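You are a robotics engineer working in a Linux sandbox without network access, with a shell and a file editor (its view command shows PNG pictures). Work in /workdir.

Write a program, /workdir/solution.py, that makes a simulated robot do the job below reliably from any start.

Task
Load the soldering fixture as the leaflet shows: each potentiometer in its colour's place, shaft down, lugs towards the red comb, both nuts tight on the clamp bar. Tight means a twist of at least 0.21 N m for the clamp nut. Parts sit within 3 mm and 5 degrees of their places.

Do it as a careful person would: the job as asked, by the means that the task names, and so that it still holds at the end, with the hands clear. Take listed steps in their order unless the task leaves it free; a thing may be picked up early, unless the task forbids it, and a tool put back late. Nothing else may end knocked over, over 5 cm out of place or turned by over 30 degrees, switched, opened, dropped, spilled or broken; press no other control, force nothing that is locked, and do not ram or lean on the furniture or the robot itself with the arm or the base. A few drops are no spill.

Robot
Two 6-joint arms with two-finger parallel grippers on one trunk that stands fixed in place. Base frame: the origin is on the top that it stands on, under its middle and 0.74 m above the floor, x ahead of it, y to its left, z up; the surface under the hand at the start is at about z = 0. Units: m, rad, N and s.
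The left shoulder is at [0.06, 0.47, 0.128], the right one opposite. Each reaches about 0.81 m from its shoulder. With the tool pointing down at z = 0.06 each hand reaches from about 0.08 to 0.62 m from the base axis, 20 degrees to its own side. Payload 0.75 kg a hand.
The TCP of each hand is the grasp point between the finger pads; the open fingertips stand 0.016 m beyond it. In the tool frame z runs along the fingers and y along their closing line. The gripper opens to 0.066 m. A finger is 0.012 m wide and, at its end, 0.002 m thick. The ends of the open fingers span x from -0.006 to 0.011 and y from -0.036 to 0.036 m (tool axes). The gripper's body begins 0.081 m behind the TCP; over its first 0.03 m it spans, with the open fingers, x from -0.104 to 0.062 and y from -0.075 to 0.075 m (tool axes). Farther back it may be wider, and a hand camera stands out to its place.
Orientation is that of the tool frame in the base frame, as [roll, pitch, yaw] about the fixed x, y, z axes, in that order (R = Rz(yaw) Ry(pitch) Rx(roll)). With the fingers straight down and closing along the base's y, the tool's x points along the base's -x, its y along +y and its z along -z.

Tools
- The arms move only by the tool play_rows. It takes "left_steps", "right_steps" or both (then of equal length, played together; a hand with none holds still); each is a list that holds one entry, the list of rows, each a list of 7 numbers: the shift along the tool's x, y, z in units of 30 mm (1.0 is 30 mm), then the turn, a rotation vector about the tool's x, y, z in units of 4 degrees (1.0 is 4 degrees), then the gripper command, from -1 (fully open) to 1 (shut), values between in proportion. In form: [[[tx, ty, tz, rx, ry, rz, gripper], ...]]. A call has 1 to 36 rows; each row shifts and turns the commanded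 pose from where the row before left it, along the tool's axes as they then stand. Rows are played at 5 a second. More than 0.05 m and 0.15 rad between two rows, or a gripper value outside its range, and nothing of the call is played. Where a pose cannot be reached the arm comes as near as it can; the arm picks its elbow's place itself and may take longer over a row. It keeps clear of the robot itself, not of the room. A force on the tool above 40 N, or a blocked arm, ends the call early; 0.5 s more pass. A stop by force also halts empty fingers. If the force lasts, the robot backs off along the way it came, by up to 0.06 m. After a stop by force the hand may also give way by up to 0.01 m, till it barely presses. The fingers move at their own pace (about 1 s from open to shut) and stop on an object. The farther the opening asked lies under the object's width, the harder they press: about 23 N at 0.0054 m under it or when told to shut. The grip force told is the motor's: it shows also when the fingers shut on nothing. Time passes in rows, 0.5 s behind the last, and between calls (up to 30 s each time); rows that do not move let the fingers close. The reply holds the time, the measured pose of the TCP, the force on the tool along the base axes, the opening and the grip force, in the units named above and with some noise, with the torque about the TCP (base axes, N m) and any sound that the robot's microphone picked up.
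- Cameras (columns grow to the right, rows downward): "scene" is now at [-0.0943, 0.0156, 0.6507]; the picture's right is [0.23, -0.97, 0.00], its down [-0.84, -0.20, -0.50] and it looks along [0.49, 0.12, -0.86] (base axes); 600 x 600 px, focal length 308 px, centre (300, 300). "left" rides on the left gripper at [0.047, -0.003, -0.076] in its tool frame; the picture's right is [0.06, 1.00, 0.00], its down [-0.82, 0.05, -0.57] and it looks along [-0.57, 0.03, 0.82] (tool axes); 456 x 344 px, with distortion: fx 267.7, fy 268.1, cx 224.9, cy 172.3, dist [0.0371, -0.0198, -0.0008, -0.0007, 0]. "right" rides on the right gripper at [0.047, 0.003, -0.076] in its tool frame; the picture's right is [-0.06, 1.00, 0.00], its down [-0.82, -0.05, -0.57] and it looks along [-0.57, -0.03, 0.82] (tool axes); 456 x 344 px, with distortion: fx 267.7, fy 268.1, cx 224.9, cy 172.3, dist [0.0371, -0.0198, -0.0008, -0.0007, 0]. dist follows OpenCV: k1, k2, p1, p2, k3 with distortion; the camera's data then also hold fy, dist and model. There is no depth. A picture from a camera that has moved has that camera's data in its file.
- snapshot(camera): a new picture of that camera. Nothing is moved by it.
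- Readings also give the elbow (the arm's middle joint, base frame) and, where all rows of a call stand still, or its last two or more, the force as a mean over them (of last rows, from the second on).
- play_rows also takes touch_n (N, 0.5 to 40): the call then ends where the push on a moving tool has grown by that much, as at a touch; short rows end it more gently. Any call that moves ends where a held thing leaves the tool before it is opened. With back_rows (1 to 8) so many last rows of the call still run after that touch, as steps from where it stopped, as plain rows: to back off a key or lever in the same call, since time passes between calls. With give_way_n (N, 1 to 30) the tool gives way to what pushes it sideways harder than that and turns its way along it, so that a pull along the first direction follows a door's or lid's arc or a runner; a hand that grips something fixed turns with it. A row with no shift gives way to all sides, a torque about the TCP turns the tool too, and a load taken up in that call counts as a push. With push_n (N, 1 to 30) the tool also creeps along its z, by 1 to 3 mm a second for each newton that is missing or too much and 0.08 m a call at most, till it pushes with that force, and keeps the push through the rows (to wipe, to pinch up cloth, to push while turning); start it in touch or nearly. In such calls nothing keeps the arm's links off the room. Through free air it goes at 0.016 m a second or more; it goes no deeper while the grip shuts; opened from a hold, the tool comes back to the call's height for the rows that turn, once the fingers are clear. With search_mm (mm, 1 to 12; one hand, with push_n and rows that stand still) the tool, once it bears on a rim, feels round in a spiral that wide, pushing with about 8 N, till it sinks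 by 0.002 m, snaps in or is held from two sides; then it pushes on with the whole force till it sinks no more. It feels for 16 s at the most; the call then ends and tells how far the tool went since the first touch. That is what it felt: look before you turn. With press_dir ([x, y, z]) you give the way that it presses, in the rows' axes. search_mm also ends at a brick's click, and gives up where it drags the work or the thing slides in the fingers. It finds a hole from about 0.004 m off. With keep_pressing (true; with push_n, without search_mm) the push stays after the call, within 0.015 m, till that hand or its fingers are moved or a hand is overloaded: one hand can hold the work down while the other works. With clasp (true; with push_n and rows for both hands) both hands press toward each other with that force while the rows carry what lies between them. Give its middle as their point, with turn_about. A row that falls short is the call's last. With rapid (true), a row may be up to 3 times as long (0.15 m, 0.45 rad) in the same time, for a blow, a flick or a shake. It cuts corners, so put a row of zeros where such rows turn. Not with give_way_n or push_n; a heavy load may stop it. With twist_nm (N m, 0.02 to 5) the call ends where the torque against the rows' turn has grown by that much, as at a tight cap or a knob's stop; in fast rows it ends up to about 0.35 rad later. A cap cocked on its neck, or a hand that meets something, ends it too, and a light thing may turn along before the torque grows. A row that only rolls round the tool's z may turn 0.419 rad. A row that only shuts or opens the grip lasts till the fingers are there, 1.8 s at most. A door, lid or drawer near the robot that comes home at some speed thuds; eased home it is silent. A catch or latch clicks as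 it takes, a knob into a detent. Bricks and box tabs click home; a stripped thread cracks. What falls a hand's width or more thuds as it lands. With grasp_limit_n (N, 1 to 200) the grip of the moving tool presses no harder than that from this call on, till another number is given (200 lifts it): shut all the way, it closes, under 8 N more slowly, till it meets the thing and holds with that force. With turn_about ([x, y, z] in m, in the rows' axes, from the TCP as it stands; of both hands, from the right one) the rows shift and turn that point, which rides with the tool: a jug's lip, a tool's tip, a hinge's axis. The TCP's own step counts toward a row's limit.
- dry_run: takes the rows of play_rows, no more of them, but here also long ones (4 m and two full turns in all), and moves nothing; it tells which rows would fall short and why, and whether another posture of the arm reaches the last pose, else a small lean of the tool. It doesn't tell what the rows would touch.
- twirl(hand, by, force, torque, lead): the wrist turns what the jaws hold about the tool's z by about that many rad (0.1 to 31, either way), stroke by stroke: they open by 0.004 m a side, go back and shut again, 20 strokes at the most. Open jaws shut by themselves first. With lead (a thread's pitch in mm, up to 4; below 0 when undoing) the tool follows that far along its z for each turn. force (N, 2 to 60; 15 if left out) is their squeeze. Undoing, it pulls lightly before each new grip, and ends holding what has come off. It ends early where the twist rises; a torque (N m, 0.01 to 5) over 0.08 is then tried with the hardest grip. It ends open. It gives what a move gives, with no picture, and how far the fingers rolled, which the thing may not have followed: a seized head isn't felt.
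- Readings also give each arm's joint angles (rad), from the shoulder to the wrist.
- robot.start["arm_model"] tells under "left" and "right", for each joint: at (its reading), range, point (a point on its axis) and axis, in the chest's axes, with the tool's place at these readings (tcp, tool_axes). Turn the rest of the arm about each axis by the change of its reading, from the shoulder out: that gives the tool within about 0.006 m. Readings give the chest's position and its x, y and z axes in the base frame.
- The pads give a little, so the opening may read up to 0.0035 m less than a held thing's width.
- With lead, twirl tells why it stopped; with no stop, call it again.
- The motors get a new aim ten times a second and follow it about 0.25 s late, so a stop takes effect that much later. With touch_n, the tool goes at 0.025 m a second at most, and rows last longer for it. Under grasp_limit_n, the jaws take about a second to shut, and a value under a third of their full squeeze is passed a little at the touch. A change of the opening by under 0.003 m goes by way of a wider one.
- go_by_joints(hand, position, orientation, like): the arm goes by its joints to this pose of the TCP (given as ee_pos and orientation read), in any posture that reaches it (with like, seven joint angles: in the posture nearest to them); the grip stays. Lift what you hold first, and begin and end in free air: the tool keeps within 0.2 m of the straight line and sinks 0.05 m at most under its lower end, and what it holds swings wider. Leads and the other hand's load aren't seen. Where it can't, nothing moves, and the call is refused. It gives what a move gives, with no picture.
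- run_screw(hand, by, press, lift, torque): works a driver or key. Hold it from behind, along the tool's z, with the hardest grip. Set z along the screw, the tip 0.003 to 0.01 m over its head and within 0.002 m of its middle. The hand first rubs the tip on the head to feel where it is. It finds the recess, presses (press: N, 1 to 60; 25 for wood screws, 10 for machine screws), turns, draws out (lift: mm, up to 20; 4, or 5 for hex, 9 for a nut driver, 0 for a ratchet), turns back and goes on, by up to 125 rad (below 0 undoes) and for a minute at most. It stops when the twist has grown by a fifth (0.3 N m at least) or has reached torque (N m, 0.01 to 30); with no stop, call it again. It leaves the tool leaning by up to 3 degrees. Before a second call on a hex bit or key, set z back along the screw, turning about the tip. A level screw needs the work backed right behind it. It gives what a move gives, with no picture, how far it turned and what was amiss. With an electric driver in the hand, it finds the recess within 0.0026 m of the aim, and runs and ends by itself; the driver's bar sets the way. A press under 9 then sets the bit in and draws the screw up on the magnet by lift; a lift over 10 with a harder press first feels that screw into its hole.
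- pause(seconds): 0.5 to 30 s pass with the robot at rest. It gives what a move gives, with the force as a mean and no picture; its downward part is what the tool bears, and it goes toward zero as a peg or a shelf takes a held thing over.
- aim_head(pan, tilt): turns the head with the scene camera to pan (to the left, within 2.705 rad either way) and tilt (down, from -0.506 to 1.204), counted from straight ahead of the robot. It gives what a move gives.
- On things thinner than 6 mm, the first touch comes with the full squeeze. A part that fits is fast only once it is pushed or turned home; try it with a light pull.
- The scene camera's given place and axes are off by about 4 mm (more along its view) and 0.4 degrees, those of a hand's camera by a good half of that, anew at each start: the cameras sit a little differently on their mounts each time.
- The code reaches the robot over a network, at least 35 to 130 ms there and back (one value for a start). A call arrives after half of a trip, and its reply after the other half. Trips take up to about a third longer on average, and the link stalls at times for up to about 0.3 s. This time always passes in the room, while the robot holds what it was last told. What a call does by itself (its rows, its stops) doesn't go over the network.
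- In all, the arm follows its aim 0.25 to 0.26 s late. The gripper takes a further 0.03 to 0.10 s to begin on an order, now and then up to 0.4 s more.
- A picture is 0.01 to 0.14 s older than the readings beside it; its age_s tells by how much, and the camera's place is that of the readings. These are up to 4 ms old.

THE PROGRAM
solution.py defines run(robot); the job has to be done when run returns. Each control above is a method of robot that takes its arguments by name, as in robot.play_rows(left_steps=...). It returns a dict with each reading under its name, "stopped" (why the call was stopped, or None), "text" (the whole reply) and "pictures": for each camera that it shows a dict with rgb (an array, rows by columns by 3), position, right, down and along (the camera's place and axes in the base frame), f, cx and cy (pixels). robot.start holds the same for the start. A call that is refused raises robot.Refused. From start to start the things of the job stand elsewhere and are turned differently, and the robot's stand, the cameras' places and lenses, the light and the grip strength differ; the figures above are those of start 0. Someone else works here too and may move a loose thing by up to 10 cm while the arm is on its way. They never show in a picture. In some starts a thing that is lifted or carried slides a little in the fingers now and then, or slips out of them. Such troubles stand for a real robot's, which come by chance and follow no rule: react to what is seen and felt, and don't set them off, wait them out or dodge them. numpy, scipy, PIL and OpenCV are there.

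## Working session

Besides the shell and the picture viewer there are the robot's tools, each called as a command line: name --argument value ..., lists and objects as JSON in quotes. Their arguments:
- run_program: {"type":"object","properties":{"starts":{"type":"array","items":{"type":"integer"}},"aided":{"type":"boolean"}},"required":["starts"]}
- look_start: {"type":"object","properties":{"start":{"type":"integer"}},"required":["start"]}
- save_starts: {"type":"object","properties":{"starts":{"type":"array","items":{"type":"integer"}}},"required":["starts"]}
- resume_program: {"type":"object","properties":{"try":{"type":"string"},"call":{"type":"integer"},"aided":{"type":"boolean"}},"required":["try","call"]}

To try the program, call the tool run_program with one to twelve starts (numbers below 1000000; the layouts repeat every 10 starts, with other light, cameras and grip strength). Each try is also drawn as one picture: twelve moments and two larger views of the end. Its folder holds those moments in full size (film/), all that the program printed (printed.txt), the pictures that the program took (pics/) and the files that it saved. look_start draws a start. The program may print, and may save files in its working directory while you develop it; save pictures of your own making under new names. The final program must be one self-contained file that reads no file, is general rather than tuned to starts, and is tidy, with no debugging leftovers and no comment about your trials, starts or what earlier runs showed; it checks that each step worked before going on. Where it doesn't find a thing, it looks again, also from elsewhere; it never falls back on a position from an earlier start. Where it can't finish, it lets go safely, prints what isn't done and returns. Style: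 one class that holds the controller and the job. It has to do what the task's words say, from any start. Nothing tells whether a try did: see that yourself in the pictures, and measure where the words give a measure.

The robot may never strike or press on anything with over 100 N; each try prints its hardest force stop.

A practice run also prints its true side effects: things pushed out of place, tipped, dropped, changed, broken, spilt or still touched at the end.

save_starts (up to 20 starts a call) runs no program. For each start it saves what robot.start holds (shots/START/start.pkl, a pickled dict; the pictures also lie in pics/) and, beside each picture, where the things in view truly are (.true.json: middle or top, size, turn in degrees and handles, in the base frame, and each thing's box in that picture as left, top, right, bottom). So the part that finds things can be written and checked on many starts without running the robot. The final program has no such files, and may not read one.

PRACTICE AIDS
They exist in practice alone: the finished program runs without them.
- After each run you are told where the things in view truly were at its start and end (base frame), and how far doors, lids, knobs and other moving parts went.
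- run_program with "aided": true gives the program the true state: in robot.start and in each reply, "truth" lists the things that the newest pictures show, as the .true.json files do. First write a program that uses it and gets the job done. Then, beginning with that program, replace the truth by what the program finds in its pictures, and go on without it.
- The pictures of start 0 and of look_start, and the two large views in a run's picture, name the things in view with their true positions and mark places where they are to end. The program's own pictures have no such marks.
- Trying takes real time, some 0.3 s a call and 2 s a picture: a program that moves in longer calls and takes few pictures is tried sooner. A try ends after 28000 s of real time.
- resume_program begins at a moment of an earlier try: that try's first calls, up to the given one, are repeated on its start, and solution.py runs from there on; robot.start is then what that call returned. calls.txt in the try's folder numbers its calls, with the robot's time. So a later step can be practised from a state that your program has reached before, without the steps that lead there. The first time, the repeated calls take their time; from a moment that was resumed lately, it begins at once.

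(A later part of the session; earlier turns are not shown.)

run_program --starts '[31,32,33,34,35,36,37,38,39,40]'

```text
start 31: the program ran to its end; ended at 1094 s after 709 calls; force stops 0; side effects: none; picture: runs/026_start31/film.png
truly, at the start (base frame, m): nest bar middle [0.224, -0.045, 0.013], turned 4.0 degrees; clamp bar middle [0.252, -0.11, 0.007], turned 0.0 degrees; lead comb middle [0.315, -0.159, 0.014], turned -4.0 degrees; green potentiometer middle [0.193, 0.241, 0.016], turned -79.0 degrees; green potentiometer middle [0.412, 0.235, 0.016], turned -93.0 degrees; blue potentiometer middle [0.292, 0.531, 0.016], turned 51.0 degrees; green potentiometer middle [0.197, 0.316, 0.016], turned 99.0 degrees; blue potentiometer middle [0.348, 0.576, 0.016], turned -82.0 degrees; blue potentiometer middle [0.154, 0.377, 0.016], turned 43.0 degrees; green potentiometer middle [0.199, 0.165, 0.016], turned -40.0 degrees; blue potentiometer middle [0.377, 0.332, 0.016], turned -28.0 degrees; clamp nut middle [0.375, 0.018, 0.008], turned -26.0 degrees; clamp nut middle [0.364, 0.128, 0.008], turned 135.0 degrees; thumb nut middle [0.403, -0.418, 0.008], turned 90.0 degrees; thumb nut middle [0.338, -0.418, 0.008], turned 90.0 degrees; potentiometer rack middle [0.288, 0.455, 0.012], turned -90.0 degrees
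truly, at the end (base frame, m): nest bar middle [0.299, 0.18, 0.025], turned -90.0 degrees; clamp bar middle [0.299, 0.18, 0.053], turned -90.0 degrees; lead comb middle [0.233, 0.18, 0.026], turned -90.0 degrees; blue potentiometer middle [0.292, 0.134, 0.03], turned -90.0 degrees; green potentiometer middle [0.293, 0.102, 0.03], turned -90.0 degrees; blue potentiometer middle [0.293, 0.071, 0.03], turned -90.0 degrees; clamp nut middle [0.298, 0.038, 0.067], turned 54.0 degrees; clamp nut middle [0.298, 0.322, 0.068], turned -40.0 degrees; potentiometer rack middle [0.288, 0.455, 0.012], turned -90.0 degrees; spacer middle [0.273, -0.418, 0.017], turned 90.0 degrees; thumb nut middle [0.338, -0.418, 0.008], turned 90.0 degrees; dimmer board middle [0.308, -0.315, 0.029], turned 0.0 degrees; thumb nut middle [0.403, -0.418, 0.008], turned 90.0 degrees; spacer middle [0.208, -0.418, 0.017], turned 90.0 degrees; dimmer panel middle [0.398, -0.61, 0.024], turned -90.0 degrees; dimmer case middle [0.243, -0.61, 0.032], turned -90.0 degrees
002 2 [305.06  45.29 108.92] [-1.08  0.52  1.22  0.03  1.4   0.42] 0.1
[692 1071s]   glide l 12  dq [-1.23 -6.54 10.02  1.88 -1.79  0.31] miss mm [-1.17  1.68  0.28] F [-2.4, 5.2, -2.0]
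[693 1071s]   fit 152 ['left'] {'plate': 1.0, 'clamp': 1.0, 'comb': 0.9, 'nest': 0.0, 'blue 5': 0.0, 'nut 10': 0.9} dl 0.05 -0.27 0.01 -0.25 0.04 -0.08
[694 1073s]   glide l 4  dq [-0.49  2.3  -5.68  0.64  8.99  0.17] miss mm [-0.27  0.27  0.52] F [0.0, 0.1, 1.1]
[696 1076s]   glide l 1  dq [-0.91 -1.93  5.7  -3.49 -4.57 -2.01] miss mm [-1.26 -0.04 -0.7 ] F [4.0, -5.3, -0.2]
[697 1077s]   glide l 1  dq [-1.01 -1.66  2.28  2.08 -1.01  1.01] miss mm [-0.25  0.25  0.16] F [1.9, -3.5, -1.8]
[697 1077s]  settled -0.20 0.33 -0.47 0.33 0.01 0.23
[698 1078s]   grip left 0 0.0269 22.6
[699 1079s] STROKE True 0.44/28.2
[700 1080s]   grip left 0.0404 0.04 0.1
[701 1082s]   route left 0.018000000000000002 2 [305.   286.04 114.88] [-0.69 -0.1   2.07  0.02  1.17 -1.28] 0.0
[702 1084s]   glide l 10  dq [-0.14 13.33 -5.85 -0.6  -0.51 -0.98] miss mm [ 1.27 -1.26 -2.48] F [2.9, -2.7, 0.4]
[703 1086s]   grip left 0.066 0.0659 0.1
[704 1086s]   fit 153 ['left'] {'plate': 0.99, 'rack': 0.99, 'clamp': 0.93, 'comb': 0.75, 'nest': 0.9, 'green 4': 0.82, 'nut 9': 0.99} dl 0.36 -0.12 -0.43 -0.02 0.03 -0.06
[704 1086s]   route left 0.018000000000000002 2 [304.66 191.05 114.87] [-0.89  0.11  1.82  0.03  1.22 -1.48] 0.0
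[705 1088s]   glide l 5  dq [ 2.41 -6.41  0.25  3.9   1.18  3.07] miss mm [1.12 1.23 2.32] F [-2.5, 2.7, -0.8]
[706 1088s]   fit 154 ['left'] {'plate': 1.0, 'clamp': 0.94, 'comb': 0.66, 'nest': 0.91, 'green 1': 0.8} dl 0.62 -0.30 0.02 -0.02 -0.10 0.06
[706 1088s]   route left 0.018000000000000002 2 [304.34  96.06 114.87] [-1.02  0.36  1.47  0.02  1.33 -1.61] 0.0
[707 1090s]   glide l 5  dq [ 0.97 -3.95  2.07 -5.4   4.71  5.64] miss mm [-1.28  0.93  1.18] F [-2.1, 3.6, -0.9]
[708 1090s]   fit 155 ['left'] {'plate': 1.0, 'clamp': 0.92, 'comb': 0.45, 'nest': 0.91, 'green 2': 0.8, 'nut 10': 0.77} dl 0.06 -0.32 0.12 0.06 -0.02 0.04
[708 1090s] SITS clamp True -0.06 -0.04 0.22 0.15 0.16 -0.06
[708 1090s] SITS nut 9 True -0.18 -0.19 0.13 -0.34 0.07 -0.00
[708 1090s] SITS nut 10 True -0.11 -0.31 -0.21 -0.11 -0.07 0.01
[708 1090s]   route left 0.018000000000000002 2 [330. 420. 280.] [-0.23 -0.28  1.7   0.02  1.73 -0.3 ] 0.0
[709 1094s]   glide l 12  dq [-1.87 11.01  1.68  2.98 -9.2  -2.67] miss mm [ 3.17 -0.66 -3.48] F [3.3, -0.9, 0.9]
The fixture is loaded and both nuts are tight.
wall 01:28:07

start 32: the program ran to its end; ended at 1281 s after 744 calls; force stops 0; side effects: none; picture: runs/026_start32/film.png
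truly, at the start (base frame, m): nest bar middle [0.404, -0.125, 0.013], turned 0.0 degrees; clamp bar middle [0.349, -0.182, 0.007], turned -5.0 degrees; lead comb middle [0.34, -0.265, 0.014], turned 169.0 degrees; green potentiometer middle [0.335, 0.329, 0.016], turned -86.0 degrees; green potentiometer middle [0.198, 0.544, 0.016], turned -38.0 degrees; blue potentiometer middle [0.44, 0.184, 0.016], turned 149.0 degrees; green potentiometer middle [0.451, 0.461, 0.016], turned 59.0 degrees; blue potentiometer middle [0.162, 0.268, 0.016], turned 48.0 degrees; blue potentiometer middle [0.092, 0.336, 0.016], turned 16.0 degrees; green potentiometer middle [0.19, 0.143, 0.016], turned -56.0 degrees; blue potentiometer middle [0.43, 0.312, 0.016], turned 55.0 degrees; clamp nut middle [0.327, -0.067, 0.008], turned -106.0 degrees; clamp nut middle [0.395, 0.019, 0.008], turned -21.0 degrees; potentiometer rack middle [0.288, 0.405, 0.012], turned -90.0 degrees; fixture leaflet middle [0.578, 0.136, 0.133], turned -88.0 degrees; dimmer board middle [0.308, -0.365, 0.029], turned 0.0 degrees
truly, at the end (base frame, m): nest bar middle [0.299, 0.129, 0.025], turned -90.0 degrees; clamp bar middle [0.299, 0.13, 0.053], turned 90.0 degrees; lead comb middle [0.233, 0.13, 0.026], turned 90.0 degrees; green potentiometer middle [0.292, 0.207, 0.03], turned -90.0 degrees; green potentiometer middle [0.293, 0.052, 0.03], turned -90.0 degrees; blue potentiometer middle [0.293, 0.175, 0.03], turned -90.0 degrees; green potentiometer middle [0.293, 0.144, 0.03], turned -90.0 degrees; blue potentiometer middle [0.293, 0.114, 0.03], turned -90.0 degrees; blue potentiometer middle [0.293, 0.02, 0.03], turned -90.0 degrees; green potentiometer middle [0.293, 0.238, 0.03],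 turned -90.0 degrees; blue potentiometer middle [0.293, 0.082, 0.03], turned -90.0 degrees; clamp nut middle [0.298, -0.012, 0.067], turned -7.0 degrees; clamp nut middle [0.298, 0.272, 0.068], turned 1.0 degrees; dimmer board middle [0.308, -0.365, 0.029], turned 0.0 degrees; potentiometer rack middle [0.288, 0.405, 0.012], turned -90.0 degrees; spacer middle [0.273, -0.468, 0.017], turned 90.0 degrees
  33.     4.23 -12.01  -4.29] miss mm [-3.95  2.88 -2.3 ] F [-2.6, 7.2, -2.1]
[725 1255s]   fit 172 ['left'] {'plate': 1.0, 'clamp': 1.0, 'comb': 0.78, 'nest': 0.64, 'blue 8': 0.08, 'nut 10': 0.87} dl -0.25 -0.45 -0.53 -0.26 -0.02 -0.05
[726 1257s]   glide l 4  dq [-2.49  4.3  -2.21  0.95  4.74 -4.19] miss mm [-1.31  0.04 -1.65] F [1.4, -2.4, 1.0]
[728 1260s]   glide l 1  dq [-0.98 -1.29 -6.67 -3.9   4.6  -2.19] miss mm [-0.85 -1.19  2.68] F [3.7, -6.9, 0.4]
[729 1261s]   glide l 1  dq [-1.4  -1.86 -3.17  0.49  1.15 -2.12] miss mm [-0.32 -0.83  1.95] F [3.1, -6.7, 0.8]
[730 1262s]   glide l 1  dq [ 0.14 -0.81  0.94 -3.15 -0.92  0.05] miss mm [-0.49 -0.24  0.15] F [3.5, -7.8, 1.6]
[730 1262s]  settled 0.36 0.48 -0.16 0.31 0.09 0.01
[731 1262s]   grip left 0 0.0283 30.5
[733 1264s] STROKE True 0.21/26.9 0.58/27.6
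[734 1266s]   grip left 0.0404 0.0406 0.0
[736 1268s]   route left 0.018000000000000002 2 [293.01 226.97 113.54] [-0.79  0.01  1.96 -0.    1.18 -1.38] 0.0
[737 1271s]   glide l 10  dq [ -0.17  12.21 -16.98  -0.67  12.82 -10.62] miss mm [ 1.69 -1.97  0.56] F [2.1, -2.9, 0.6]
[738 1272s]   grip left 0.066 0.0655 0.0
[739 1272s]   fit 173 ['left'] {'plate': 0.99, 'rack': 0.99, 'clamp': 0.96, 'comb': 0.45, 'nest': 0.96, 'green 2': 0.9, 'nut 9': 0.94} dl 0.20 0.48 -0.35 0.09 0.01 0.03
[739 1272s]   route left 0.018000000000000002 2 [292.84 131.96 113.54] [-0.95  0.24  1.65 -0.    1.26 -1.55] 0.0
[740 1275s]   glide l 5  dq [-0.4  -5.71  3.65  5.61 11.1  -4.84] miss mm [-1.1   3.14  1.33] F [-2.7, 3.5, -2.4]
[741 1275s]   fit 174 ['left'] {'plate': 1.0, 'clamp': 0.97, 'comb': 0.65, 'nest': 0.94} dl 0.60 0.15 -0.04 0.09 -0.17 0.03
[741 1275s]   route left 0.018000000000000002 2 [292.67  36.96 113.54] [-1.06  0.51  1.22 -0.01  1.42 -1.65] 0.0
[742 1277s]   glide l 6  dq [-1.94  3.67 -4.9   4.08  8.26  0.69] miss mm [-0.37  0.36 -0.36] F [-2.6, 6.4, -2.5]
[743 1277s]   fit 175 ['left'] {'plate': 1.0, 'clamp': 0.96, 'comb': 0.71, 'nest': 0.94, 'nut 10': 0.79} dl 0.62 0.55 0.20 0.18 -0.05 0.12
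[743 1277s] SITS clamp True -0.23 -0.20 -0.31 0.31 -0.14 0.02
[743 1277s] SITS nut 9 True -0.67 -0.43 0.71 -0.14 0.13 -0.01
[743 1277s] SITS nut 10 True -0.72 -0.28 -0.39 0.17 -0.03 0.00
[743 1277s]   route left 0.018000000000000002 2 [330. 420. 280.] [-0.18 -0.25  1.66 -0.    1.74 -0.25] 0.0
[744 1281s]   glide l 13  dq [ -2.21   3.07   3.47   2.24 -10.12  -6.19] miss mm [ 1.89 -0.54 -1.89] F [3.5, -0.1, 2.1]
The fixture is loaded and both nuts are tight.
wall 01:29:52

start 33: the program ran to its end; ended at 1197 s after 738 calls; force stops 0; side effects: none; picture: runs/026_start33/film.png
truly, at the start (base frame, m): nest bar middle [0.194, -0.091, 0.013], turned -179.0 degrees; clamp bar middle [0.132, -0.176, 0.007], turned -3.0 degrees; lead comb middle [0.291, -0.245, 0.014], turned 3.0 degrees; green potentiometer middle [0.552, 0.407, 0.016], turned 24.0 degrees; green potentiometer middle [0.308, 0.35, 0.02], turned 99.0 degrees; blue potentiometer middle [0.129, 0.078, 0.016], turned -98.0 degrees; green potentiometer middle [0.357, 0.516, 0.016], turned 78.0 degrees; blue potentiometer middle [0.381, 0.218, 0.016], turned -108.0 degrees; blue potentiometer middle [0.28, 0.299, 0.02], turned -148.0 degrees; green potentiometer middle [0.342, 0.291, 0.016], turned -17.0 degrees; blue potentiometer middle [0.133, 0.307, 0.016], turned 105.0 degrees; clamp nut middle [0.419, 0.29, 0.008], turned 19.0 degrees; clamp nut middle [0.399, -0.055, 0.008], turned 60.0 degrees; thumb nut middle [0.403, -0.468, 0.008], turned 90.0 degrees; thumb nut middle [0.338, -0.468, 0.008], turned 90.0 degrees; spacer middle [0.273, -0.468, 0.017], turned 90.0 degrees
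truly, at the end (base frame, m): nest bar middle [0.298, 0.129, 0.025], turned -90.0 degrees; clamp bar middle [0.299, 0.13, 0.053], turned -90.0 degrees; lead comb middle [0.233, 0.13, 0.026], turned 90.0 degrees; green potentiometer middle [0.292, 0.052, 0.03], turned -89.0 degrees; green potentiometer middle [0.292, 0.207, 0.03], turned -90.0 degrees; blue potentiometer middle [0.291, 0.176, 0.03], turned -90.0 degrees; green potentiometer middle [0.291, 0.144, 0.03], turned -90.0 degrees; blue potentiometer middle [0.291, 0.113, 0.03], turned -90.0 degrees; blue potentiometer middle [0.292, 0.082, 0.03], turned -90.0 degrees; green potentiometer middle [0.291, 0.238, 0.03], turned -90.0 degrees; blue potentiometer middle [0.292, 0.02, 0.03], turned -90.0 degrees; clamp nut middle [0.298, 0.272, 0.068], turned -165.0 degrees; clamp nut middle [0.298, -0.012, 0.067], turned -103.0 degrees; dimmer board middle [0.308, -0.365, 0.029], turned 0.0 degrees; potentiometer rack middle [0.288, 0.405, 0.012], turned -90.0 degrees; spacer middle [0.273, -0.468, 0.017], turned 90.0 degrees
173s]   glide l 4  dq [  1.65   0.97 -10.46  -2.63   6.88  -1.51] miss mm [ 0.77 -0.7   2.6 ] F [1.4, -0.7, 2.0]
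[722 1174s]   glide l 1  dq [-2.11  3.23 -9.4   1.76  6.1  -1.11] miss mm [-0.36 -1.07  1.06] F [0.4, 0.2, 1.8]
[723 1175s]   glide l 1  dq [  0.07   0.24  10.31  -1.9  -14.1    6.32] miss mm [-0.12 -0.53 -3.21] F [2.2, -3.8, 1.4]
[724 1176s]   glide l 1  dq [ -0.54   0.29   3.55  -1.18 -11.35   1.65] miss mm [ 0.16 -1.52 -1.21] F [-2.2, 6.4, -1.0]
[725 1177s]   glide l 1  dq [-0.3   1.24  0.34  0.84 -3.24 -2.67] miss mm [ 0.23 -0.45 -0.77] F [-2.7, 5.7, -1.7]
[725 1177s]  settled 0.42 -0.34 0.78 0.05 -0.23 -0.36
[726 1178s]   grip left 0 0.0288 33.3
[728 1180s] STROKE True 0.16/27.5 0.49/26.9
[729 1182s]   grip left 0.0404 0.0408 0.2
[730 1183s]   route left 0.018000000000000002 2 [294.16 230.11 115.58] [-0.8   0.02  1.93  0.03  1.21 -1.37] 0.0
[731 1186s]   glide l 10  dq [-0.97  4.25 -5.73  1.38  1.95 -3.11] miss mm [ 0.89 -1.01  0.13] F [3.2, -3.2, 0.7]
[732 1188s]   grip left 0.066 0.0658 0.1
[733 1188s]   fit 156 ['left'] {'plate': 0.98, 'rack': 0.99, 'clamp': 0.91, 'comb': 0.5, 'nest': 0.85, 'green 3': 0.59, 'green 4': 0.59, 'blue 8': 0.14, 'nut 10': 0.95} dl 0.07 -0.46 -0.36 -0.11 0.11 -0.04
[733 1188s]   route left 0.018000000000000002 2 [293.65 135.12 115.58] [-0.96  0.24  1.63  0.04  1.29 -1.54] 0.0
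[734 1190s]   glide l 5  dq [ 4.78 -0.18  3.7  -2.92 -0.04 11.13] miss mm [ 0.56  1.7  -0.99] F [-2.9, 3.5, -1.9]
[735 1190s]   fit 157 ['left'] {'plate': 1.0, 'clamp': 0.93, 'comb': 0.49, 'nest': 0.87, 'green 2': 0.41, 'blue 5': 0.59, 'blue 8': 0.77} dl 0.27 -0.28 0.02 -0.05 -0.15 0.04
[735 1190s]   route left 0.018000000000000002 2 [293.16  40.13 115.57] [-1.07  0.52  1.19  0.03  1.45 -1.65] 0.0
[736 1193s]   glide l 6  dq [ 0.92 -8.11  8.52  1.65  0.47  2.93] miss mm [-0.32  2.18  1.51] F [-2.7, 5.8, -1.6]
[737 1193s]   fit 158 ['left'] {'plate': 1.0, 'clamp': 0.94, 'comb': 0.42, 'nest': 0.96, 'green 1': 0.43, 'blue 7': 0.8, 'nut 9': 0.73} dl 0.32 0.12 0.06 0.03 -0.02 0.04
[737 1193s] SITS clamp True 0.16 0.82 0.72 0.09 0.17 -0.14
[737 1193s] SITS nut 10 True -0.38 0.64 0.89 -0.29 0.06 -0.00
[737 1193s] SITS nut 9 True -0.65 0.33 -0.08 -0.04 -0.02 -0.02
[737 1193s]   route left 0.018000000000000002 2 [330. 420. 280.] [-0.21 -0.23  1.65  0.04  1.75 -0.26] 0.0
[738 1197s]   glide l 13  dq [ -8.95  13.4  -16.13   6.91   0.06  -9.68] miss mm [ 4.16 -2.11  0.93] F [3.2, -0.8, 1.7]
The fixture is loaded and both nuts are tight.
wall 01:29:18

start 34: the program ran to its end; ended at 1318 s after 806 calls; force stops 0; side effects: none; picture: runs/026_start34/film.png
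truly, at the start (base frame, m): nest bar middle [0.339, -0.12, 0.013], turned 2.0 degrees; clamp bar middle [0.272, -0.066, 0.007], turned 2.0 degrees; lead comb middle [0.306, -0.244, 0.014], turned 12.0 degrees; green potentiometer middle [0.344, 0.346, 0.016], turned -176.0 degrees; green potentiometer middle [0.191, 0.301, 0.016], turned 46.0 degrees; blue potentiometer middle [0.255, 0.105, 0.016], turned 8.0 degrees; green potentiometer middle [0.439, 0.493, 0.016], turned 122.0 degrees; blue potentiometer middle [0.323, 0.327, 0.016], turned -72.0 degrees; blue potentiometer middle [0.445, 0.282, 0.016], turned -66.0 degrees; green potentiometer middle [0.432, 0.229, 0.016], turned -100.0 degrees; blue potentiometer middle [0.472, 0.125, 0.016], turned -5.0 degrees; clamp nut middle [0.423, 0.097, 0.008], turned 33.0 degrees; clamp nut middle [0.17, 0.2, 0.008], turned -111.0 degrees; thumb nut middle [0.388, -0.468, 0.008], turned 90.0 degrees; spacer middle [0.323, -0.468, 0.017], turned 90.0 degrees; thumb nut middle [0.453, -0.468, 0.008], turned 90.0 degrees
truly, at the end (base frame, m): nest bar middle [0.348, 0.13, 0.025], turned -90.0 degrees; clamp bar middle [0.349, 0.129, 0.053], turned -90.0 degrees; lead comb middle [0.283, 0.13, 0.026], turned -90.0 degrees; blue potentiometer middle [0.343, 0.083, 0.03], turned -90.0 degrees; green potentiometer middle [0.342, 0.053, 0.03], turned -90.0 degrees; blue potentiometer middle [0.342, 0.022, 0.03], turned -91.0 degrees; clamp nut middle [0.348, 0.272, 0.068], turned -34.0 degrees; clamp nut middle [0.348, -0.012, 0.067], turned -101.0 degrees; potentiometer rack middle [0.285, 0.447, 0.012], turned -70.0 degrees; dimmer board middle [0.358, -0.365, 0.029], turned 0.0 degrees; spacer middle [0.323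, -0.468, 0.017], turned 90.0 degrees; spacer middle [0.258, -0.468, 0.017], turned 90.0 degrees; thumb nut middle [0.388, -0.468, 0.008], turned 90.0 degrees; thumb nut middle [0.453, -0.468, 0.008], turned 90.0 degrees; dimmer case middle [0.293, -0.66, 0.032], turned -90.0 degrees; dimmer panel middle [0.448, -0.66, 0.024], turned -90.0 degrees
t': 0.89, 'blue 7': 0.12, 'nut 10': 0.87} dl 0.05 -0.46 -0.27 -0.13 0.03 -0.04
[787 1293s]   glide l 4  dq [-0.55 14.35 -7.79 -4.53  8.8   1.2 ] miss mm [-1.47  0.13 -5.76] F [0.4, -1.6, 1.4]
[789 1296s]   glide l 4  dq [-0.31 -3.62  2.71  0.97  0.37 -0.37] miss mm [-0.22  0.39  1.23] F [4.4, -9.3, 0.5]
[790 1297s]   glide l 1  dq [-0.45 -1.01 -3.54  0.16  2.11 -0.31] miss mm [-0.03 -0.41  1.63] F [5.6, -7.3, 1.5]
[791 1298s]   glide l 1  dq [-0.31 -0.79  5.68 -0.88 -5.68  0.65] miss mm [-0.29 -0.2  -1.26] F [4.2, -8.2, 1.1]
[792 1299s]   glide l 1  dq [-0.22 -4.55  7.45 -0.32 -4.75  2.15] miss mm [-0.34  0.2   0.33] F [4.5, -8.0, 1.0]
[792 1299s]  settled -0.08 0.33 -0.25 0.40 0.28 0.07
[793 1300s]   grip left 0 0.0288 26.0
[796 1302s] STROKE True 0.21/28.8 0.16/27.2 0.53/27.8
[797 1303s]   grip left 0.0404 0.0406 0.1
[798 1305s]   route left 0.018000000000000002 2 [345.18 224.64 119.64] [-0.72  0.12  1.78  0.04  1.25 -1.23] 0.0
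[799 1308s]   glide l 11  dq [ 4.55  9.31 -8.06 -1.3   4.18 -2.25] miss mm [ 2.1   0.17 -1.26] F [3.3, -3.3, 0.0]
[800 1310s]   grip left 0.066 0.0659 0.2
[801 1310s]   fit 193 ['left'] {'plate': 0.99, 'rack': 1.0, 'clamp': 0.95, 'comb': 0.74, 'nest': 0.91, 'nut 9': 0.94} dl 0.38 -0.44 -1.03 -0.10 0.34 0.05
[801 1310s]   route left 0.018000000000000002 2 [345.29 129.64 119.63] [-0.88  0.34  1.48  0.04  1.34 -1.39] 0.0
[802 1312s]   glide l 5  dq [-2.14  1.41  1.1   3.99  1.53 -0.86] miss mm [-0.54  0.35 -0.95] F [-2.8, 3.8, -0.3]
[803 1312s]   fit 194 ['left'] {'plate': 1.0, 'clamp': 0.95, 'comb': 0.71, 'nest': 0.93, 'blue 5': 0.58, 'blue 11': 0.4} dl 0.47 -0.95 -0.11 -0.11 -0.16 0.05
[803 1312s]   route left 0.018000000000000002 2 [345.42  34.66 119.63] [-0.99  0.62  1.01  0.03  1.53 -1.51] 0.0
[804 1314s]   glide l 6  dq [-1.   -2.47 11.29 -2.24 -3.16  6.36] miss mm [-1.82  0.98 -2.1 ] F [-3.3, 6.6, -0.4]
[805 1314s]   fit 195 ['left'] {'plate': 1.0, 'clamp': 1.0, 'comb': 0.46, 'nest': 0.9, 'green 1': 0.53, 'blue 7': 0.7, 'nut 10': 0.76} dl 0.50 -0.18 0.29 0.10 0.01 -0.06
[805 1314s] SITS clamp True 0.33 0.49 -0.01 -0.05 0.22 0.11
[805 1314s] SITS nut 9 True -0.16 -0.21 0.58 -0.20 -0.06 0.00
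[805 1314s] SITS nut 10 True 0.16 -0.08 0.30 0.13 0.13 -0.02
[805 1314s]   route left 0.018000000000000002 2 [330. 420. 280.] [-0.2  -0.25  1.66  0.04  1.75 -0.18] 0.0
[806 1318s]   glide l 13  dq [-1.3  12.81 -9.27  5.06 -9.81 -4.13] miss mm [ 5.36 -0.36 -0.86] F [2.5, -1.1, 2.4]
The fixture is loaded and both nuts are tight.
wall 01:30:15

start 35: the program ran to its end; ended at 1336 s after 814 calls; force stops 0; side effects: none; picture: runs/026_start35/film.png
truly, at the start (base frame, m): nest bar middle [0.321, -0.101, 0.013], turned -3.0 degrees; clamp bar middle [0.33, -0.146, 0.007], turned -180.0 degrees; lead comb middle [0.36, -0.234, 0.014], turned 24.0 degrees; green potentiometer middle [0.179, 0.236, 0.016], turned -158.0 degrees; green potentiometer middle [0.341, 0.517, 0.016], turned -62.0 degrees; blue potentiometer middle [0.448, 0.172, 0.016], turned 20.0 degrees; green potentiometer middle [0.35, 0.308, 0.016], turned 143.0 degrees; blue potentiometer middle [0.173, 0.3, 0.016], turned -22.0 degrees; blue potentiometer middle [0.476, 0.366, 0.016], turned 170.0 degrees; green potentiometer middle [0.387, 0.034, 0.016], turned -58.0 degrees; blue potentiometer middle [0.399, 0.113, 0.016], turned -57.0 degrees; clamp nut middle [0.168, 0.129, 0.008], turned -9.0 degrees; clamp nut middle [0.471, 0.062, 0.008], turned -13.0 degrees; potentiometer rack middle [0.338, 0.405, 0.012], turned -90.0 degrees; dimmer board middle [0.358, -0.365, 0.029], turned 0.0 degrees; fixture leaflet middle [0.626, 0.146, 0.133], turned -91.0 degrees
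truly, at the end (base frame, m): nest bar middle [0.348, 0.13, 0.025], turned -90.0 degrees; clamp bar middle [0.349, 0.129, 0.053], turned 90.0 degrees; lead comb middle [0.283, 0.13, 0.026], turned -90.0 degrees; blue potentiometer middle [0.342, 0.115, 0.03], turned -91.0 degrees; green potentiometer middle [0.343, 0.145, 0.03], turned -90.0 degrees; blue potentiometer middle [0.343, 0.083, 0.03], turned -90.0 degrees; blue potentiometer middle [0.343, 0.021, 0.03], turned -90.0 degrees; green potentiometer middle [0.343, 0.053, 0.03], turned -90.0 degrees; clamp nut middle [0.348, 0.272, 0.067], turned 167.0 degrees; clamp nut middle [0.348, -0.012, 0.067], turned 158.0 degrees; potentiometer rack middle [0.338, 0.405, 0.012], turned -90.0 degrees; spacer middle [0.323, -0.468, 0.017], turned 90.0 degrees; dimmer board middle [0.358, -0.365, 0.029], turned 0.0 degrees; spacer middle [0.258, -0.468, 0.017], turned 90.0 degrees; thumb nut middle [0.388, -0.468, 0.008], turned 90.0 degrees; thumb nut middle [0.453, -0.468, 0.008], turned 90.0 degrees
 [-1.01  0.81  0.7  -0.08  1.63  0.51] 0.1
[797 1311s]   glide l 12  dq [ -5.46 -11.4   26.68   3.28  -8.18   2.28] miss mm [-3.6   1.44 -1.65] F [-5.1, 6.7, -1.5]
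[798 1311s]   fit 213 ['left'] {'plate': 1.0, 'clamp': 0.99, 'comb': 0.63, 'nest': 0.93, 'blue 14': 0.0, 'nut 18': 0.9} dl 0.20 -0.17 -0.06 -0.12 0.06 -0.06
[799 1313s]   glide l 4  dq [ -0.3    7.11 -11.4    1.29  11.38  -0.65] miss mm [-0.04  0.25 -0.55] F [0.7, -1.1, 1.7]
[801 1316s]   glide l 1  dq [-0.76 -6.06  8.53  2.48 -4.58 -2.03] miss mm [-0.25  0.56  0.82] F [5.2, -8.5, 0.8]
[802 1317s]   glide l 1  dq [-0.78 -0.02  3.71 -0.35 -2.99  3.79] miss mm [-0.53 -0.08 -1.1 ] F [5.9, -7.8, -0.3]
[802 1317s]  settled 0.07 0.48 1.10 0.26 0.13 0.39
[803 1318s]   grip left 0 0.0277 26.9
[804 1319s] STROKE True 0.40/28.8
[805 1320s]   grip left 0.0404 0.0409 0.0
[806 1322s]   route left 0.018000000000000002 2 [358.82 233.84 116.34] [-0.65  0.11  1.81 -0.08  1.21 -1.22] 0.0
[807 1325s]   glide l 11  dq [ 0.93  8.49 -6.67 -4.32 -5.   -4.71] miss mm [ 1.99 -2.19 -1.29] F [4.2, -3.4, 0.3]
[808 1326s]   grip left 0.066 0.0658 0.0
[809 1326s]   fit 214 ['left'] {'plate': 0.74, 'rack': 0.99, 'clamp': 0.93, 'comb': 0.71, 'nest': 0.88, 'green 1': 0.9, 'nut 9': 0.93} dl 0.46 0.35 -0.32 0.11 0.07 0.08
[809 1326s]   route left 0.018000000000000002 2 [358.55 138.84 116.33] [-0.82  0.32  1.51 -0.08  1.31 -1.4 ] 0.0
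[810 1329s]   glide l 5  dq [ 0.76 -5.35  5.44  1.24 -2.1   0.11] miss mm [-0.25  1.15  0.78] F [-3.6, 4.0, -0.5]
[811 1329s]   fit 215 ['left'] {'plate': 1.0, 'clamp': 0.95, 'comb': 0.7, 'nest': 0.88, 'blue 5': 0.9, 'blue 6': 0.6, 'blue 7': 0.4} dl 0.28 -0.60 -0.10 -0.15 -0.18 0.05
[811 1329s]   route left 0.018000000000000002 2 [358.29  43.85 116.33] [-0.94  0.59  1.07 -0.09  1.47 -1.52] 0.0
[812 1331s]   glide l 6  dq [-0.49 -1.56  1.61 -0.23  3.33 -0.24] miss mm [-0.82  0.67  0.32] F [-4.4, 5.2, -0.8]
[813 1331s]   fit 216 ['left'] {'plate': 1.0, 'clamp': 0.93, 'comb': 0.52, 'nest': 0.9, 'nut 18': 0.81} dl 0.40 -0.20 -0.11 0.07 -0.05 0.03
[813 1331s] SITS clamp True 1.28 0.40 -0.40 0.43 0.08 0.05
[813 1331s] SITS nut 9 True -0.25 -0.52 0.23 -0.39 0.03 -0.00
[813 1331s] SITS nut 18 True -0.16 -0.22 -0.27 -0.07 -0.03 0.01
[813 1331s]   route left 0.018000000000000002 2 [330. 420. 280.] [-0.16 -0.29  1.7  -0.08  1.73 -0.21] 0.0
[814 1336s]   glide l 13  dq [-2.5  10.1  -5.44  0.4  -3.23 -0.88] miss mm [ 2.85 -1.13 -1.1 ] F [3.5, -1.5, 0.9]
The fixture is loaded and both nuts are tight.
wall 01:30:15

start 36: the program ran to its end; ended at 1310 s after 786 calls; force stops 0; side effects: none; picture: runs/026_start36/film.png
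truly, at the start (base frame, m): nest bar middle [0.307, -0.072, 0.013], turned 7.0 degrees; clamp bar middle [0.323, -0.14, 0.007], turned 2.0 degrees; lead comb middle [0.287, -0.215, 0.014], turned -1.0 degrees; green potentiometer middle [0.451, 0.31, 0.016], turned 14.0 degrees; green potentiometer middle [0.097, 0.157, 0.016], turned 153.0 degrees; blue potentiometer middle [0.167, 0.332, 0.016], turned -28.0 degrees; green potentiometer middle [0.441, 0.018, 0.016], turned 0.0 degrees; blue potentiometer middle [0.505, 0.413, 0.016], turned -91.0 degrees; blue potentiometer middle [0.396, 0.321, 0.016], turned 41.0 degrees; green potentiometer middle [0.447, 0.198, 0.016], turned 35.0 degrees; blue potentiometer middle [0.242, 0.496, 0.016], turned 176.0 degrees; clamp nut middle [0.433, 0.094, 0.008], turned -96.0 degrees; clamp nut middle [0.198, 0.16, 0.008], turned 136.0 degrees; thumb nut middle [0.388, -0.468, 0.008], turned 90.0 degrees; spacer middle [0.323, -0.468, 0.017], turned 90.0 degrees; thumb nut middle [0.453, -0.468, 0.008], turned 90.0 degrees
truly, at the end (base frame, m): nest bar middle [0.348, 0.129, 0.025], turned -90.0 degrees; clamp bar middle [0.348, 0.131, 0.053], turned -90.0 degrees; lead comb middle [0.283, 0.13, 0.026], turned -90.0 degrees; green potentiometer middle [0.342, 0.207, 0.03], turned -89.0 degrees; green potentiometer middle [0.343, 0.052, 0.03], turned -89.0 degrees; blue potentiometer middle [0.342, 0.114, 0.03], turned -90.0 degrees; green potentiometer middle [0.342, 0.145, 0.03], turned -90.0 degrees; blue potentiometer middle [0.343, 0.02, 0.03], turned -90.0 degrees; blue potentiometer middle [0.343, 0.083, 0.03], turned -90.0 degrees; green potentiometer middle [0.342, 0.237, 0.03], turned -89.0 degrees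; blue potentiometer middle [0.342, 0.176, 0.03], turned -90.0 degrees; clamp nut middle [0.348, 0.272, 0.068], turned -173.0 degrees; clamp nut middle [0.348, -0.012, 0.067], turned -121.0 degrees; potentiometer rack middle [0.338, 0.405, 0.012], turned -90.0 degrees; dimmer board middle [0.358, -0.365, 0.029], turned 0.0 degrees; spacer middle [0.323, -0.468, 0.017], turned 90.0 degrees
 4.87  1.54 -0.07] miss mm [-1.23  0.57 -1.03] F [-1.2, 2.0, 0.8]
[770 1289s]   glide l 1  dq [ 1.25 -9.08  8.53 -3.55 -7.3  -5.67] miss mm [ 0.06 -0.08  2.53] F [5.3, -8.1, 1.1]
[771 1290s]   glide l 1  dq [-1.98 -2.25  9.79  2.25 -6.18  0.78] miss mm [-0.93  0.26 -1.67] F [5.0, -8.0, 0.2]
[772 1290s]   glide l 1  dq [-0.18  2.21 -1.81 -3.22  2.27  4.91] miss mm [-0.73 -0.23 -0.71] F [0.6, 0.3, -2.2]
[773 1291s]   glide l 1  dq [-1.22 -6.99  0.96  3.47 -3.76  1.43] miss mm [ 0.45 -0.74  3.67] F [5.5, -7.7, 0.3]
[774 1292s]   glide l 1  dq [ -0.02  -4.59  11.84  -0.04 -10.84   2.87] miss mm [-0.09  0.1  -0.98] F [4.5, -9.0, 0.2]
[774 1292s]  settled -0.19 0.21 0.96 0.98 0.68 0.97
[775 1293s]   grip left 0 0.0269 32.7
[776 1294s] STROKE True 0.54/28.1
[777 1295s]   grip left 0.0404 0.041 0.0
[778 1296s]   route left 0.018000000000000002 2 [349.02 221.83 115.6 ] [-0.7   0.11  1.81  0.01  1.21 -1.25] 0.0
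[779 1300s]   glide l 11  dq [ -2.49   3.4  -14.65  -3.11   6.64  -7.19] miss mm [ 1.36 -3.13  2.88] F [3.2, -3.4, -0.3]
[780 1301s]   grip left 0.066 0.0659 0.1
[781 1301s]   fit 202 ['left'] {'plate': 0.99, 'rack': 0.99, 'clamp': 0.88, 'comb': 0.6, 'nest': 0.93, 'green 2': 0.73, 'blue 7': 0.5, 'nut 9': 0.97, 'green 11': 0.9} dl -0.47 -0.17 0.57 -0.15 -0.01 0.02
[781 1301s]   route left 0.018000000000000002 2 [348.87 126.83 115.6 ] [-0.87  0.33  1.5   0.01  1.31 -1.42] 0.0
[782 1303s]   glide l 5  dq [-0.81 -2.12  2.48  4.3  -1.15  2.86] miss mm [0.08 0.63 0.22] F [-3.0, 4.2, -0.9]
[783 1303s]   fit 203 ['left'] {'plate': 1.0, 'clamp': 0.98, 'comb': 0.61, 'nest': 0.85, 'green 3': 0.8, 'blue 8': 0.8} dl 0.14 0.11 -0.23 -0.03 -0.06 0.03
[783 1303s]   route left 0.018000000000000002 2 [348.74  31.84 115.6 ] [-0.99  0.61  1.04  0.01  1.49 -1.53] 0.0
[784 1306s]   glide l 6  dq [-2.83 -8.65 12.39  0.4  -2.68  3.48] miss mm [-2.34  1.03  0.78] F [-3.6, 4.3, -1.2]
[785 1306s]   fit 204 ['left'] {'plate': 1.0, 'clamp': 0.94, 'comb': 0.5, 'nest': 0.95, 'nut 15': 0.82} dl 0.05 0.23 0.28 0.04 -0.01 0.07
[785 1306s] SITS clamp True -0.34 0.00 0.63 0.17 0.24 -0.12
[785 1306s] SITS nut 9 True -0.44 0.07 0.22 -0.45 0.20 -0.01
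[785 1306s] SITS nut 15 True -0.75 -0.42 -0.10 -0.13 -0.07 -0.01
[785 1306s]   route left 0.018000000000000002 2 [330. 420. 280.] [-0.17 -0.27  1.68  0.01  1.73 -0.19] 0.0
[786 1310s]   glide l 13  dq [ -3.58  17.39 -17.48  -1.16   3.86  -6.44] miss mm [ 4.28 -1.96  0.4 ] F [2.8, -1.1, 1.1]
The fixture is loaded and both nuts are tight.
wall 01:31:06

start 37: the program ran to its end; ended at 1147 s after 703 calls; force stops 0; side effects: none; picture: runs/026_start37/film.png
truly, at the start (base frame, m): nest bar middle [0.306, -0.049, 0.013], turned -6.0 degrees; clamp bar middle [0.36, -0.114, 0.007], turned -2.0 degrees; lead comb middle [0.367, -0.156, 0.014], turned 1.0 degrees; green potentiometer middle [0.437, 0.322, 0.016], turned 146.0 degrees; green potentiometer middle [0.193, 0.469, 0.016], turned -24.0 degrees; blue potentiometer middle [0.492, 0.278, 0.016], turned 9.0 degrees; green potentiometer middle [0.227, 0.565, 0.016], turned 143.0 degrees; blue potentiometer middle [0.462, 0.448, 0.016], turned 77.0 degrees; blue potentiometer middle [0.47, 0.191, 0.016], turned -147.0 degrees; green potentiometer middle [0.166, 0.33, 0.016], turned 102.0 degrees; blue potentiometer middle [0.507, 0.511, 0.016], turned 135.0 degrees; clamp nut middle [0.15, 0.171, 0.008], turned 57.0 degrees; clamp nut middle [0.365, -0.223, 0.008], turned 153.0 degrees; thumb nut middle [0.388, -0.418, 0.008], turned 90.0 degrees; spacer middle [0.323, -0.418, 0.017], turned 90.0 degrees; thumb nut middle [0.453, -0.418, 0.008], turned 90.0 degrees
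truly, at the end (base frame, m): nest bar middle [0.349, 0.179, 0.025], turned -90.0 degrees; clamp bar middle [0.349, 0.179, 0.053], turned -90.0 degrees; lead comb middle [0.283, 0.18, 0.026], turned -90.0 degrees; green potentiometer middle [0.343, 0.101, 0.03], turned -90.0 degrees; blue potentiometer middle [0.343, 0.132, 0.03], turned -90.0 degrees; blue potentiometer middle [0.343, 0.07, 0.03], turned -90.0 degrees; clamp nut middle [0.348, 0.322, 0.068], turned 8.0 degrees; clamp nut middle [0.348, 0.038, 0.067], turned -114.0 degrees; spacer middle [0.323, -0.418, 0.017], turned 90.0 degrees; potentiometer rack middle [0.338, 0.455, 0.012], turned -90.0 degrees; spacer middle [0.258, -0.418, 0.017], turned 90.0 degrees; thumb nut middle [0.388, -0.418, 0.008], turned 90.0 degrees; dimmer board middle [0.358, -0.315, 0.029], turned 0.0 degrees; thumb nut middle [0.453, -0.418, 0.008], turned 90.0 degrees; dimmer case middle [0.293, -0.61, 0.032], turned -90.0 degrees; dimmer panel middle [0.448, -0.61, 0.024], turned -90.0 degrees
62  1.05  0.03  1.46  0.59] 0.1
[686 1123s]   glide l 19  dq [-2.84 -6.9  12.26  3.26 -1.09 -1.16] miss mm [-2.03  1.59 -0.04] F [-2.8, 5.5, -1.1]
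[687 1123s]   fit 146 ['left'] {'plate': 1.0, 'clamp': 1.0, 'comb': 0.65, 'nest': 0.57, 'blue 5': 0.0, 'nut 9': 0.97} dl 0.09 0.34 -0.02 -0.14 0.02 -0.03
[688 1125s]   glide l 4  dq [ 0.22  1.32 -1.96 -2.16  8.03 -0.71] miss mm [-0.9   0.81 -0.1 ] F [0.3, -0.2, 1.2]
[690 1128s]   glide l 1  dq [ 0.86 -4.21  3.66 -1.25 -4.21 -2.98] miss mm [0.23 0.03 1.11] F [4.2, -5.0, 0.5]
[691 1129s]   glide l 1  dq [-0.38 -0.15 -0.35 -0.08 -0.27  1.54] miss mm [-0.09 -0.24  0.19] F [3.8, -5.7, 0.0]
[691 1129s]  settled 0.09 -0.04 -0.21 0.17 0.35 0.06
[692 1131s]   grip left 0 0.0269 33.0
[693 1132s] STROKE True 0.51/27.5
[694 1132s]   grip left 0.0404 0.0405 0.0
[695 1134s]   route left 0.018000000000000002 2 [353.4  278.54 118.37] [-0.61  0.02  1.93  0.03  1.18 -1.12] 0.0
[696 1138s]   glide l 11  dq [  5.85  10.64 -13.6   -4.7    5.91   4.76] miss mm [ 3.05 -0.69  0.11] F [4.3, -2.0, -0.6]
[697 1138s]   grip left 0.066 0.0656 0.0
[698 1138s]   fit 147 ['left'] {'plate': 0.99, 'rack': 1.0, 'clamp': 0.95, 'comb': 0.83, 'nest': 0.97, 'green 4': 0.82, 'nut 10': 0.98} dl 0.60 -0.23 -0.73 -0.08 0.11 -0.00
[698 1138s]   route left 0.018000000000000002 2 [353.2  183.55 118.36] [-0.8   0.21  1.68  0.03  1.24 -1.32] 0.0
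[699 1141s]   glide l 5  dq [-1.69 -5.07  9.29 -1.53 -3.44  4.52] miss mm [-2.08  0.73 -0.59] F [-2.7, 2.6, -0.6]
[700 1141s]   fit 148 ['left'] {'plate': 1.0, 'clamp': 0.96, 'comb': 0.65, 'nest': 0.95, 'green 3': 0.7, 'blue 6': 0.45, 'blue 7': 0.82, 'blue 8': 0.6} dl 0.42 -0.61 -0.13 -0.01 -0.06 -0.00
[700 1141s]   route left 0.018000000000000002 2 [352.99  88.56 118.36] [-0.94  0.45  1.32  0.03  1.37 -1.46] 0.0
[701 1143s]   glide l 5  dq [-3.27 -4.78  9.35  3.71 -5.98 -1.24] miss mm [-1.35  0.42 -0.46] F [-2.3, 5.2, -0.5]
[702 1143s]   fit 149 ['left'] {'plate': 1.0, 'clamp': 0.99, 'comb': 0.59, 'nest': 0.89, 'nut 9': 0.77} dl 0.28 -0.17 -0.00 0.13 0.07 0.07
[702 1143s] SITS clamp True 0.40 0.27 -0.23 0.24 0.04 -0.03
[702 1143s] SITS nut 10 True -0.71 -0.26 0.62 0.03 0.01 0.00
[702 1143s] SITS nut 9 True -0.71 -0.40 -0.26 0.08 0.03 -0.01
[702 1143s]   route left 0.018000000000000002 2 [330. 420. 280.] [-0.21 -0.3   1.71  0.03  1.71 -0.2 ] 0.0
[703 1147s]   glide l 12  dq [ 2.76 14.55 -3.57  2.08 -4.65  1.65] miss mm [ 3.83  0.36 -2.86] F [4.0, -1.2, 2.5]
The fixture is loaded and both nuts are tight.
wall 01:27:40

start 38: the program ran to its end; ended at 758 s after 458 calls; force stops 0; side effects: none; picture: runs/026_start38/film.png
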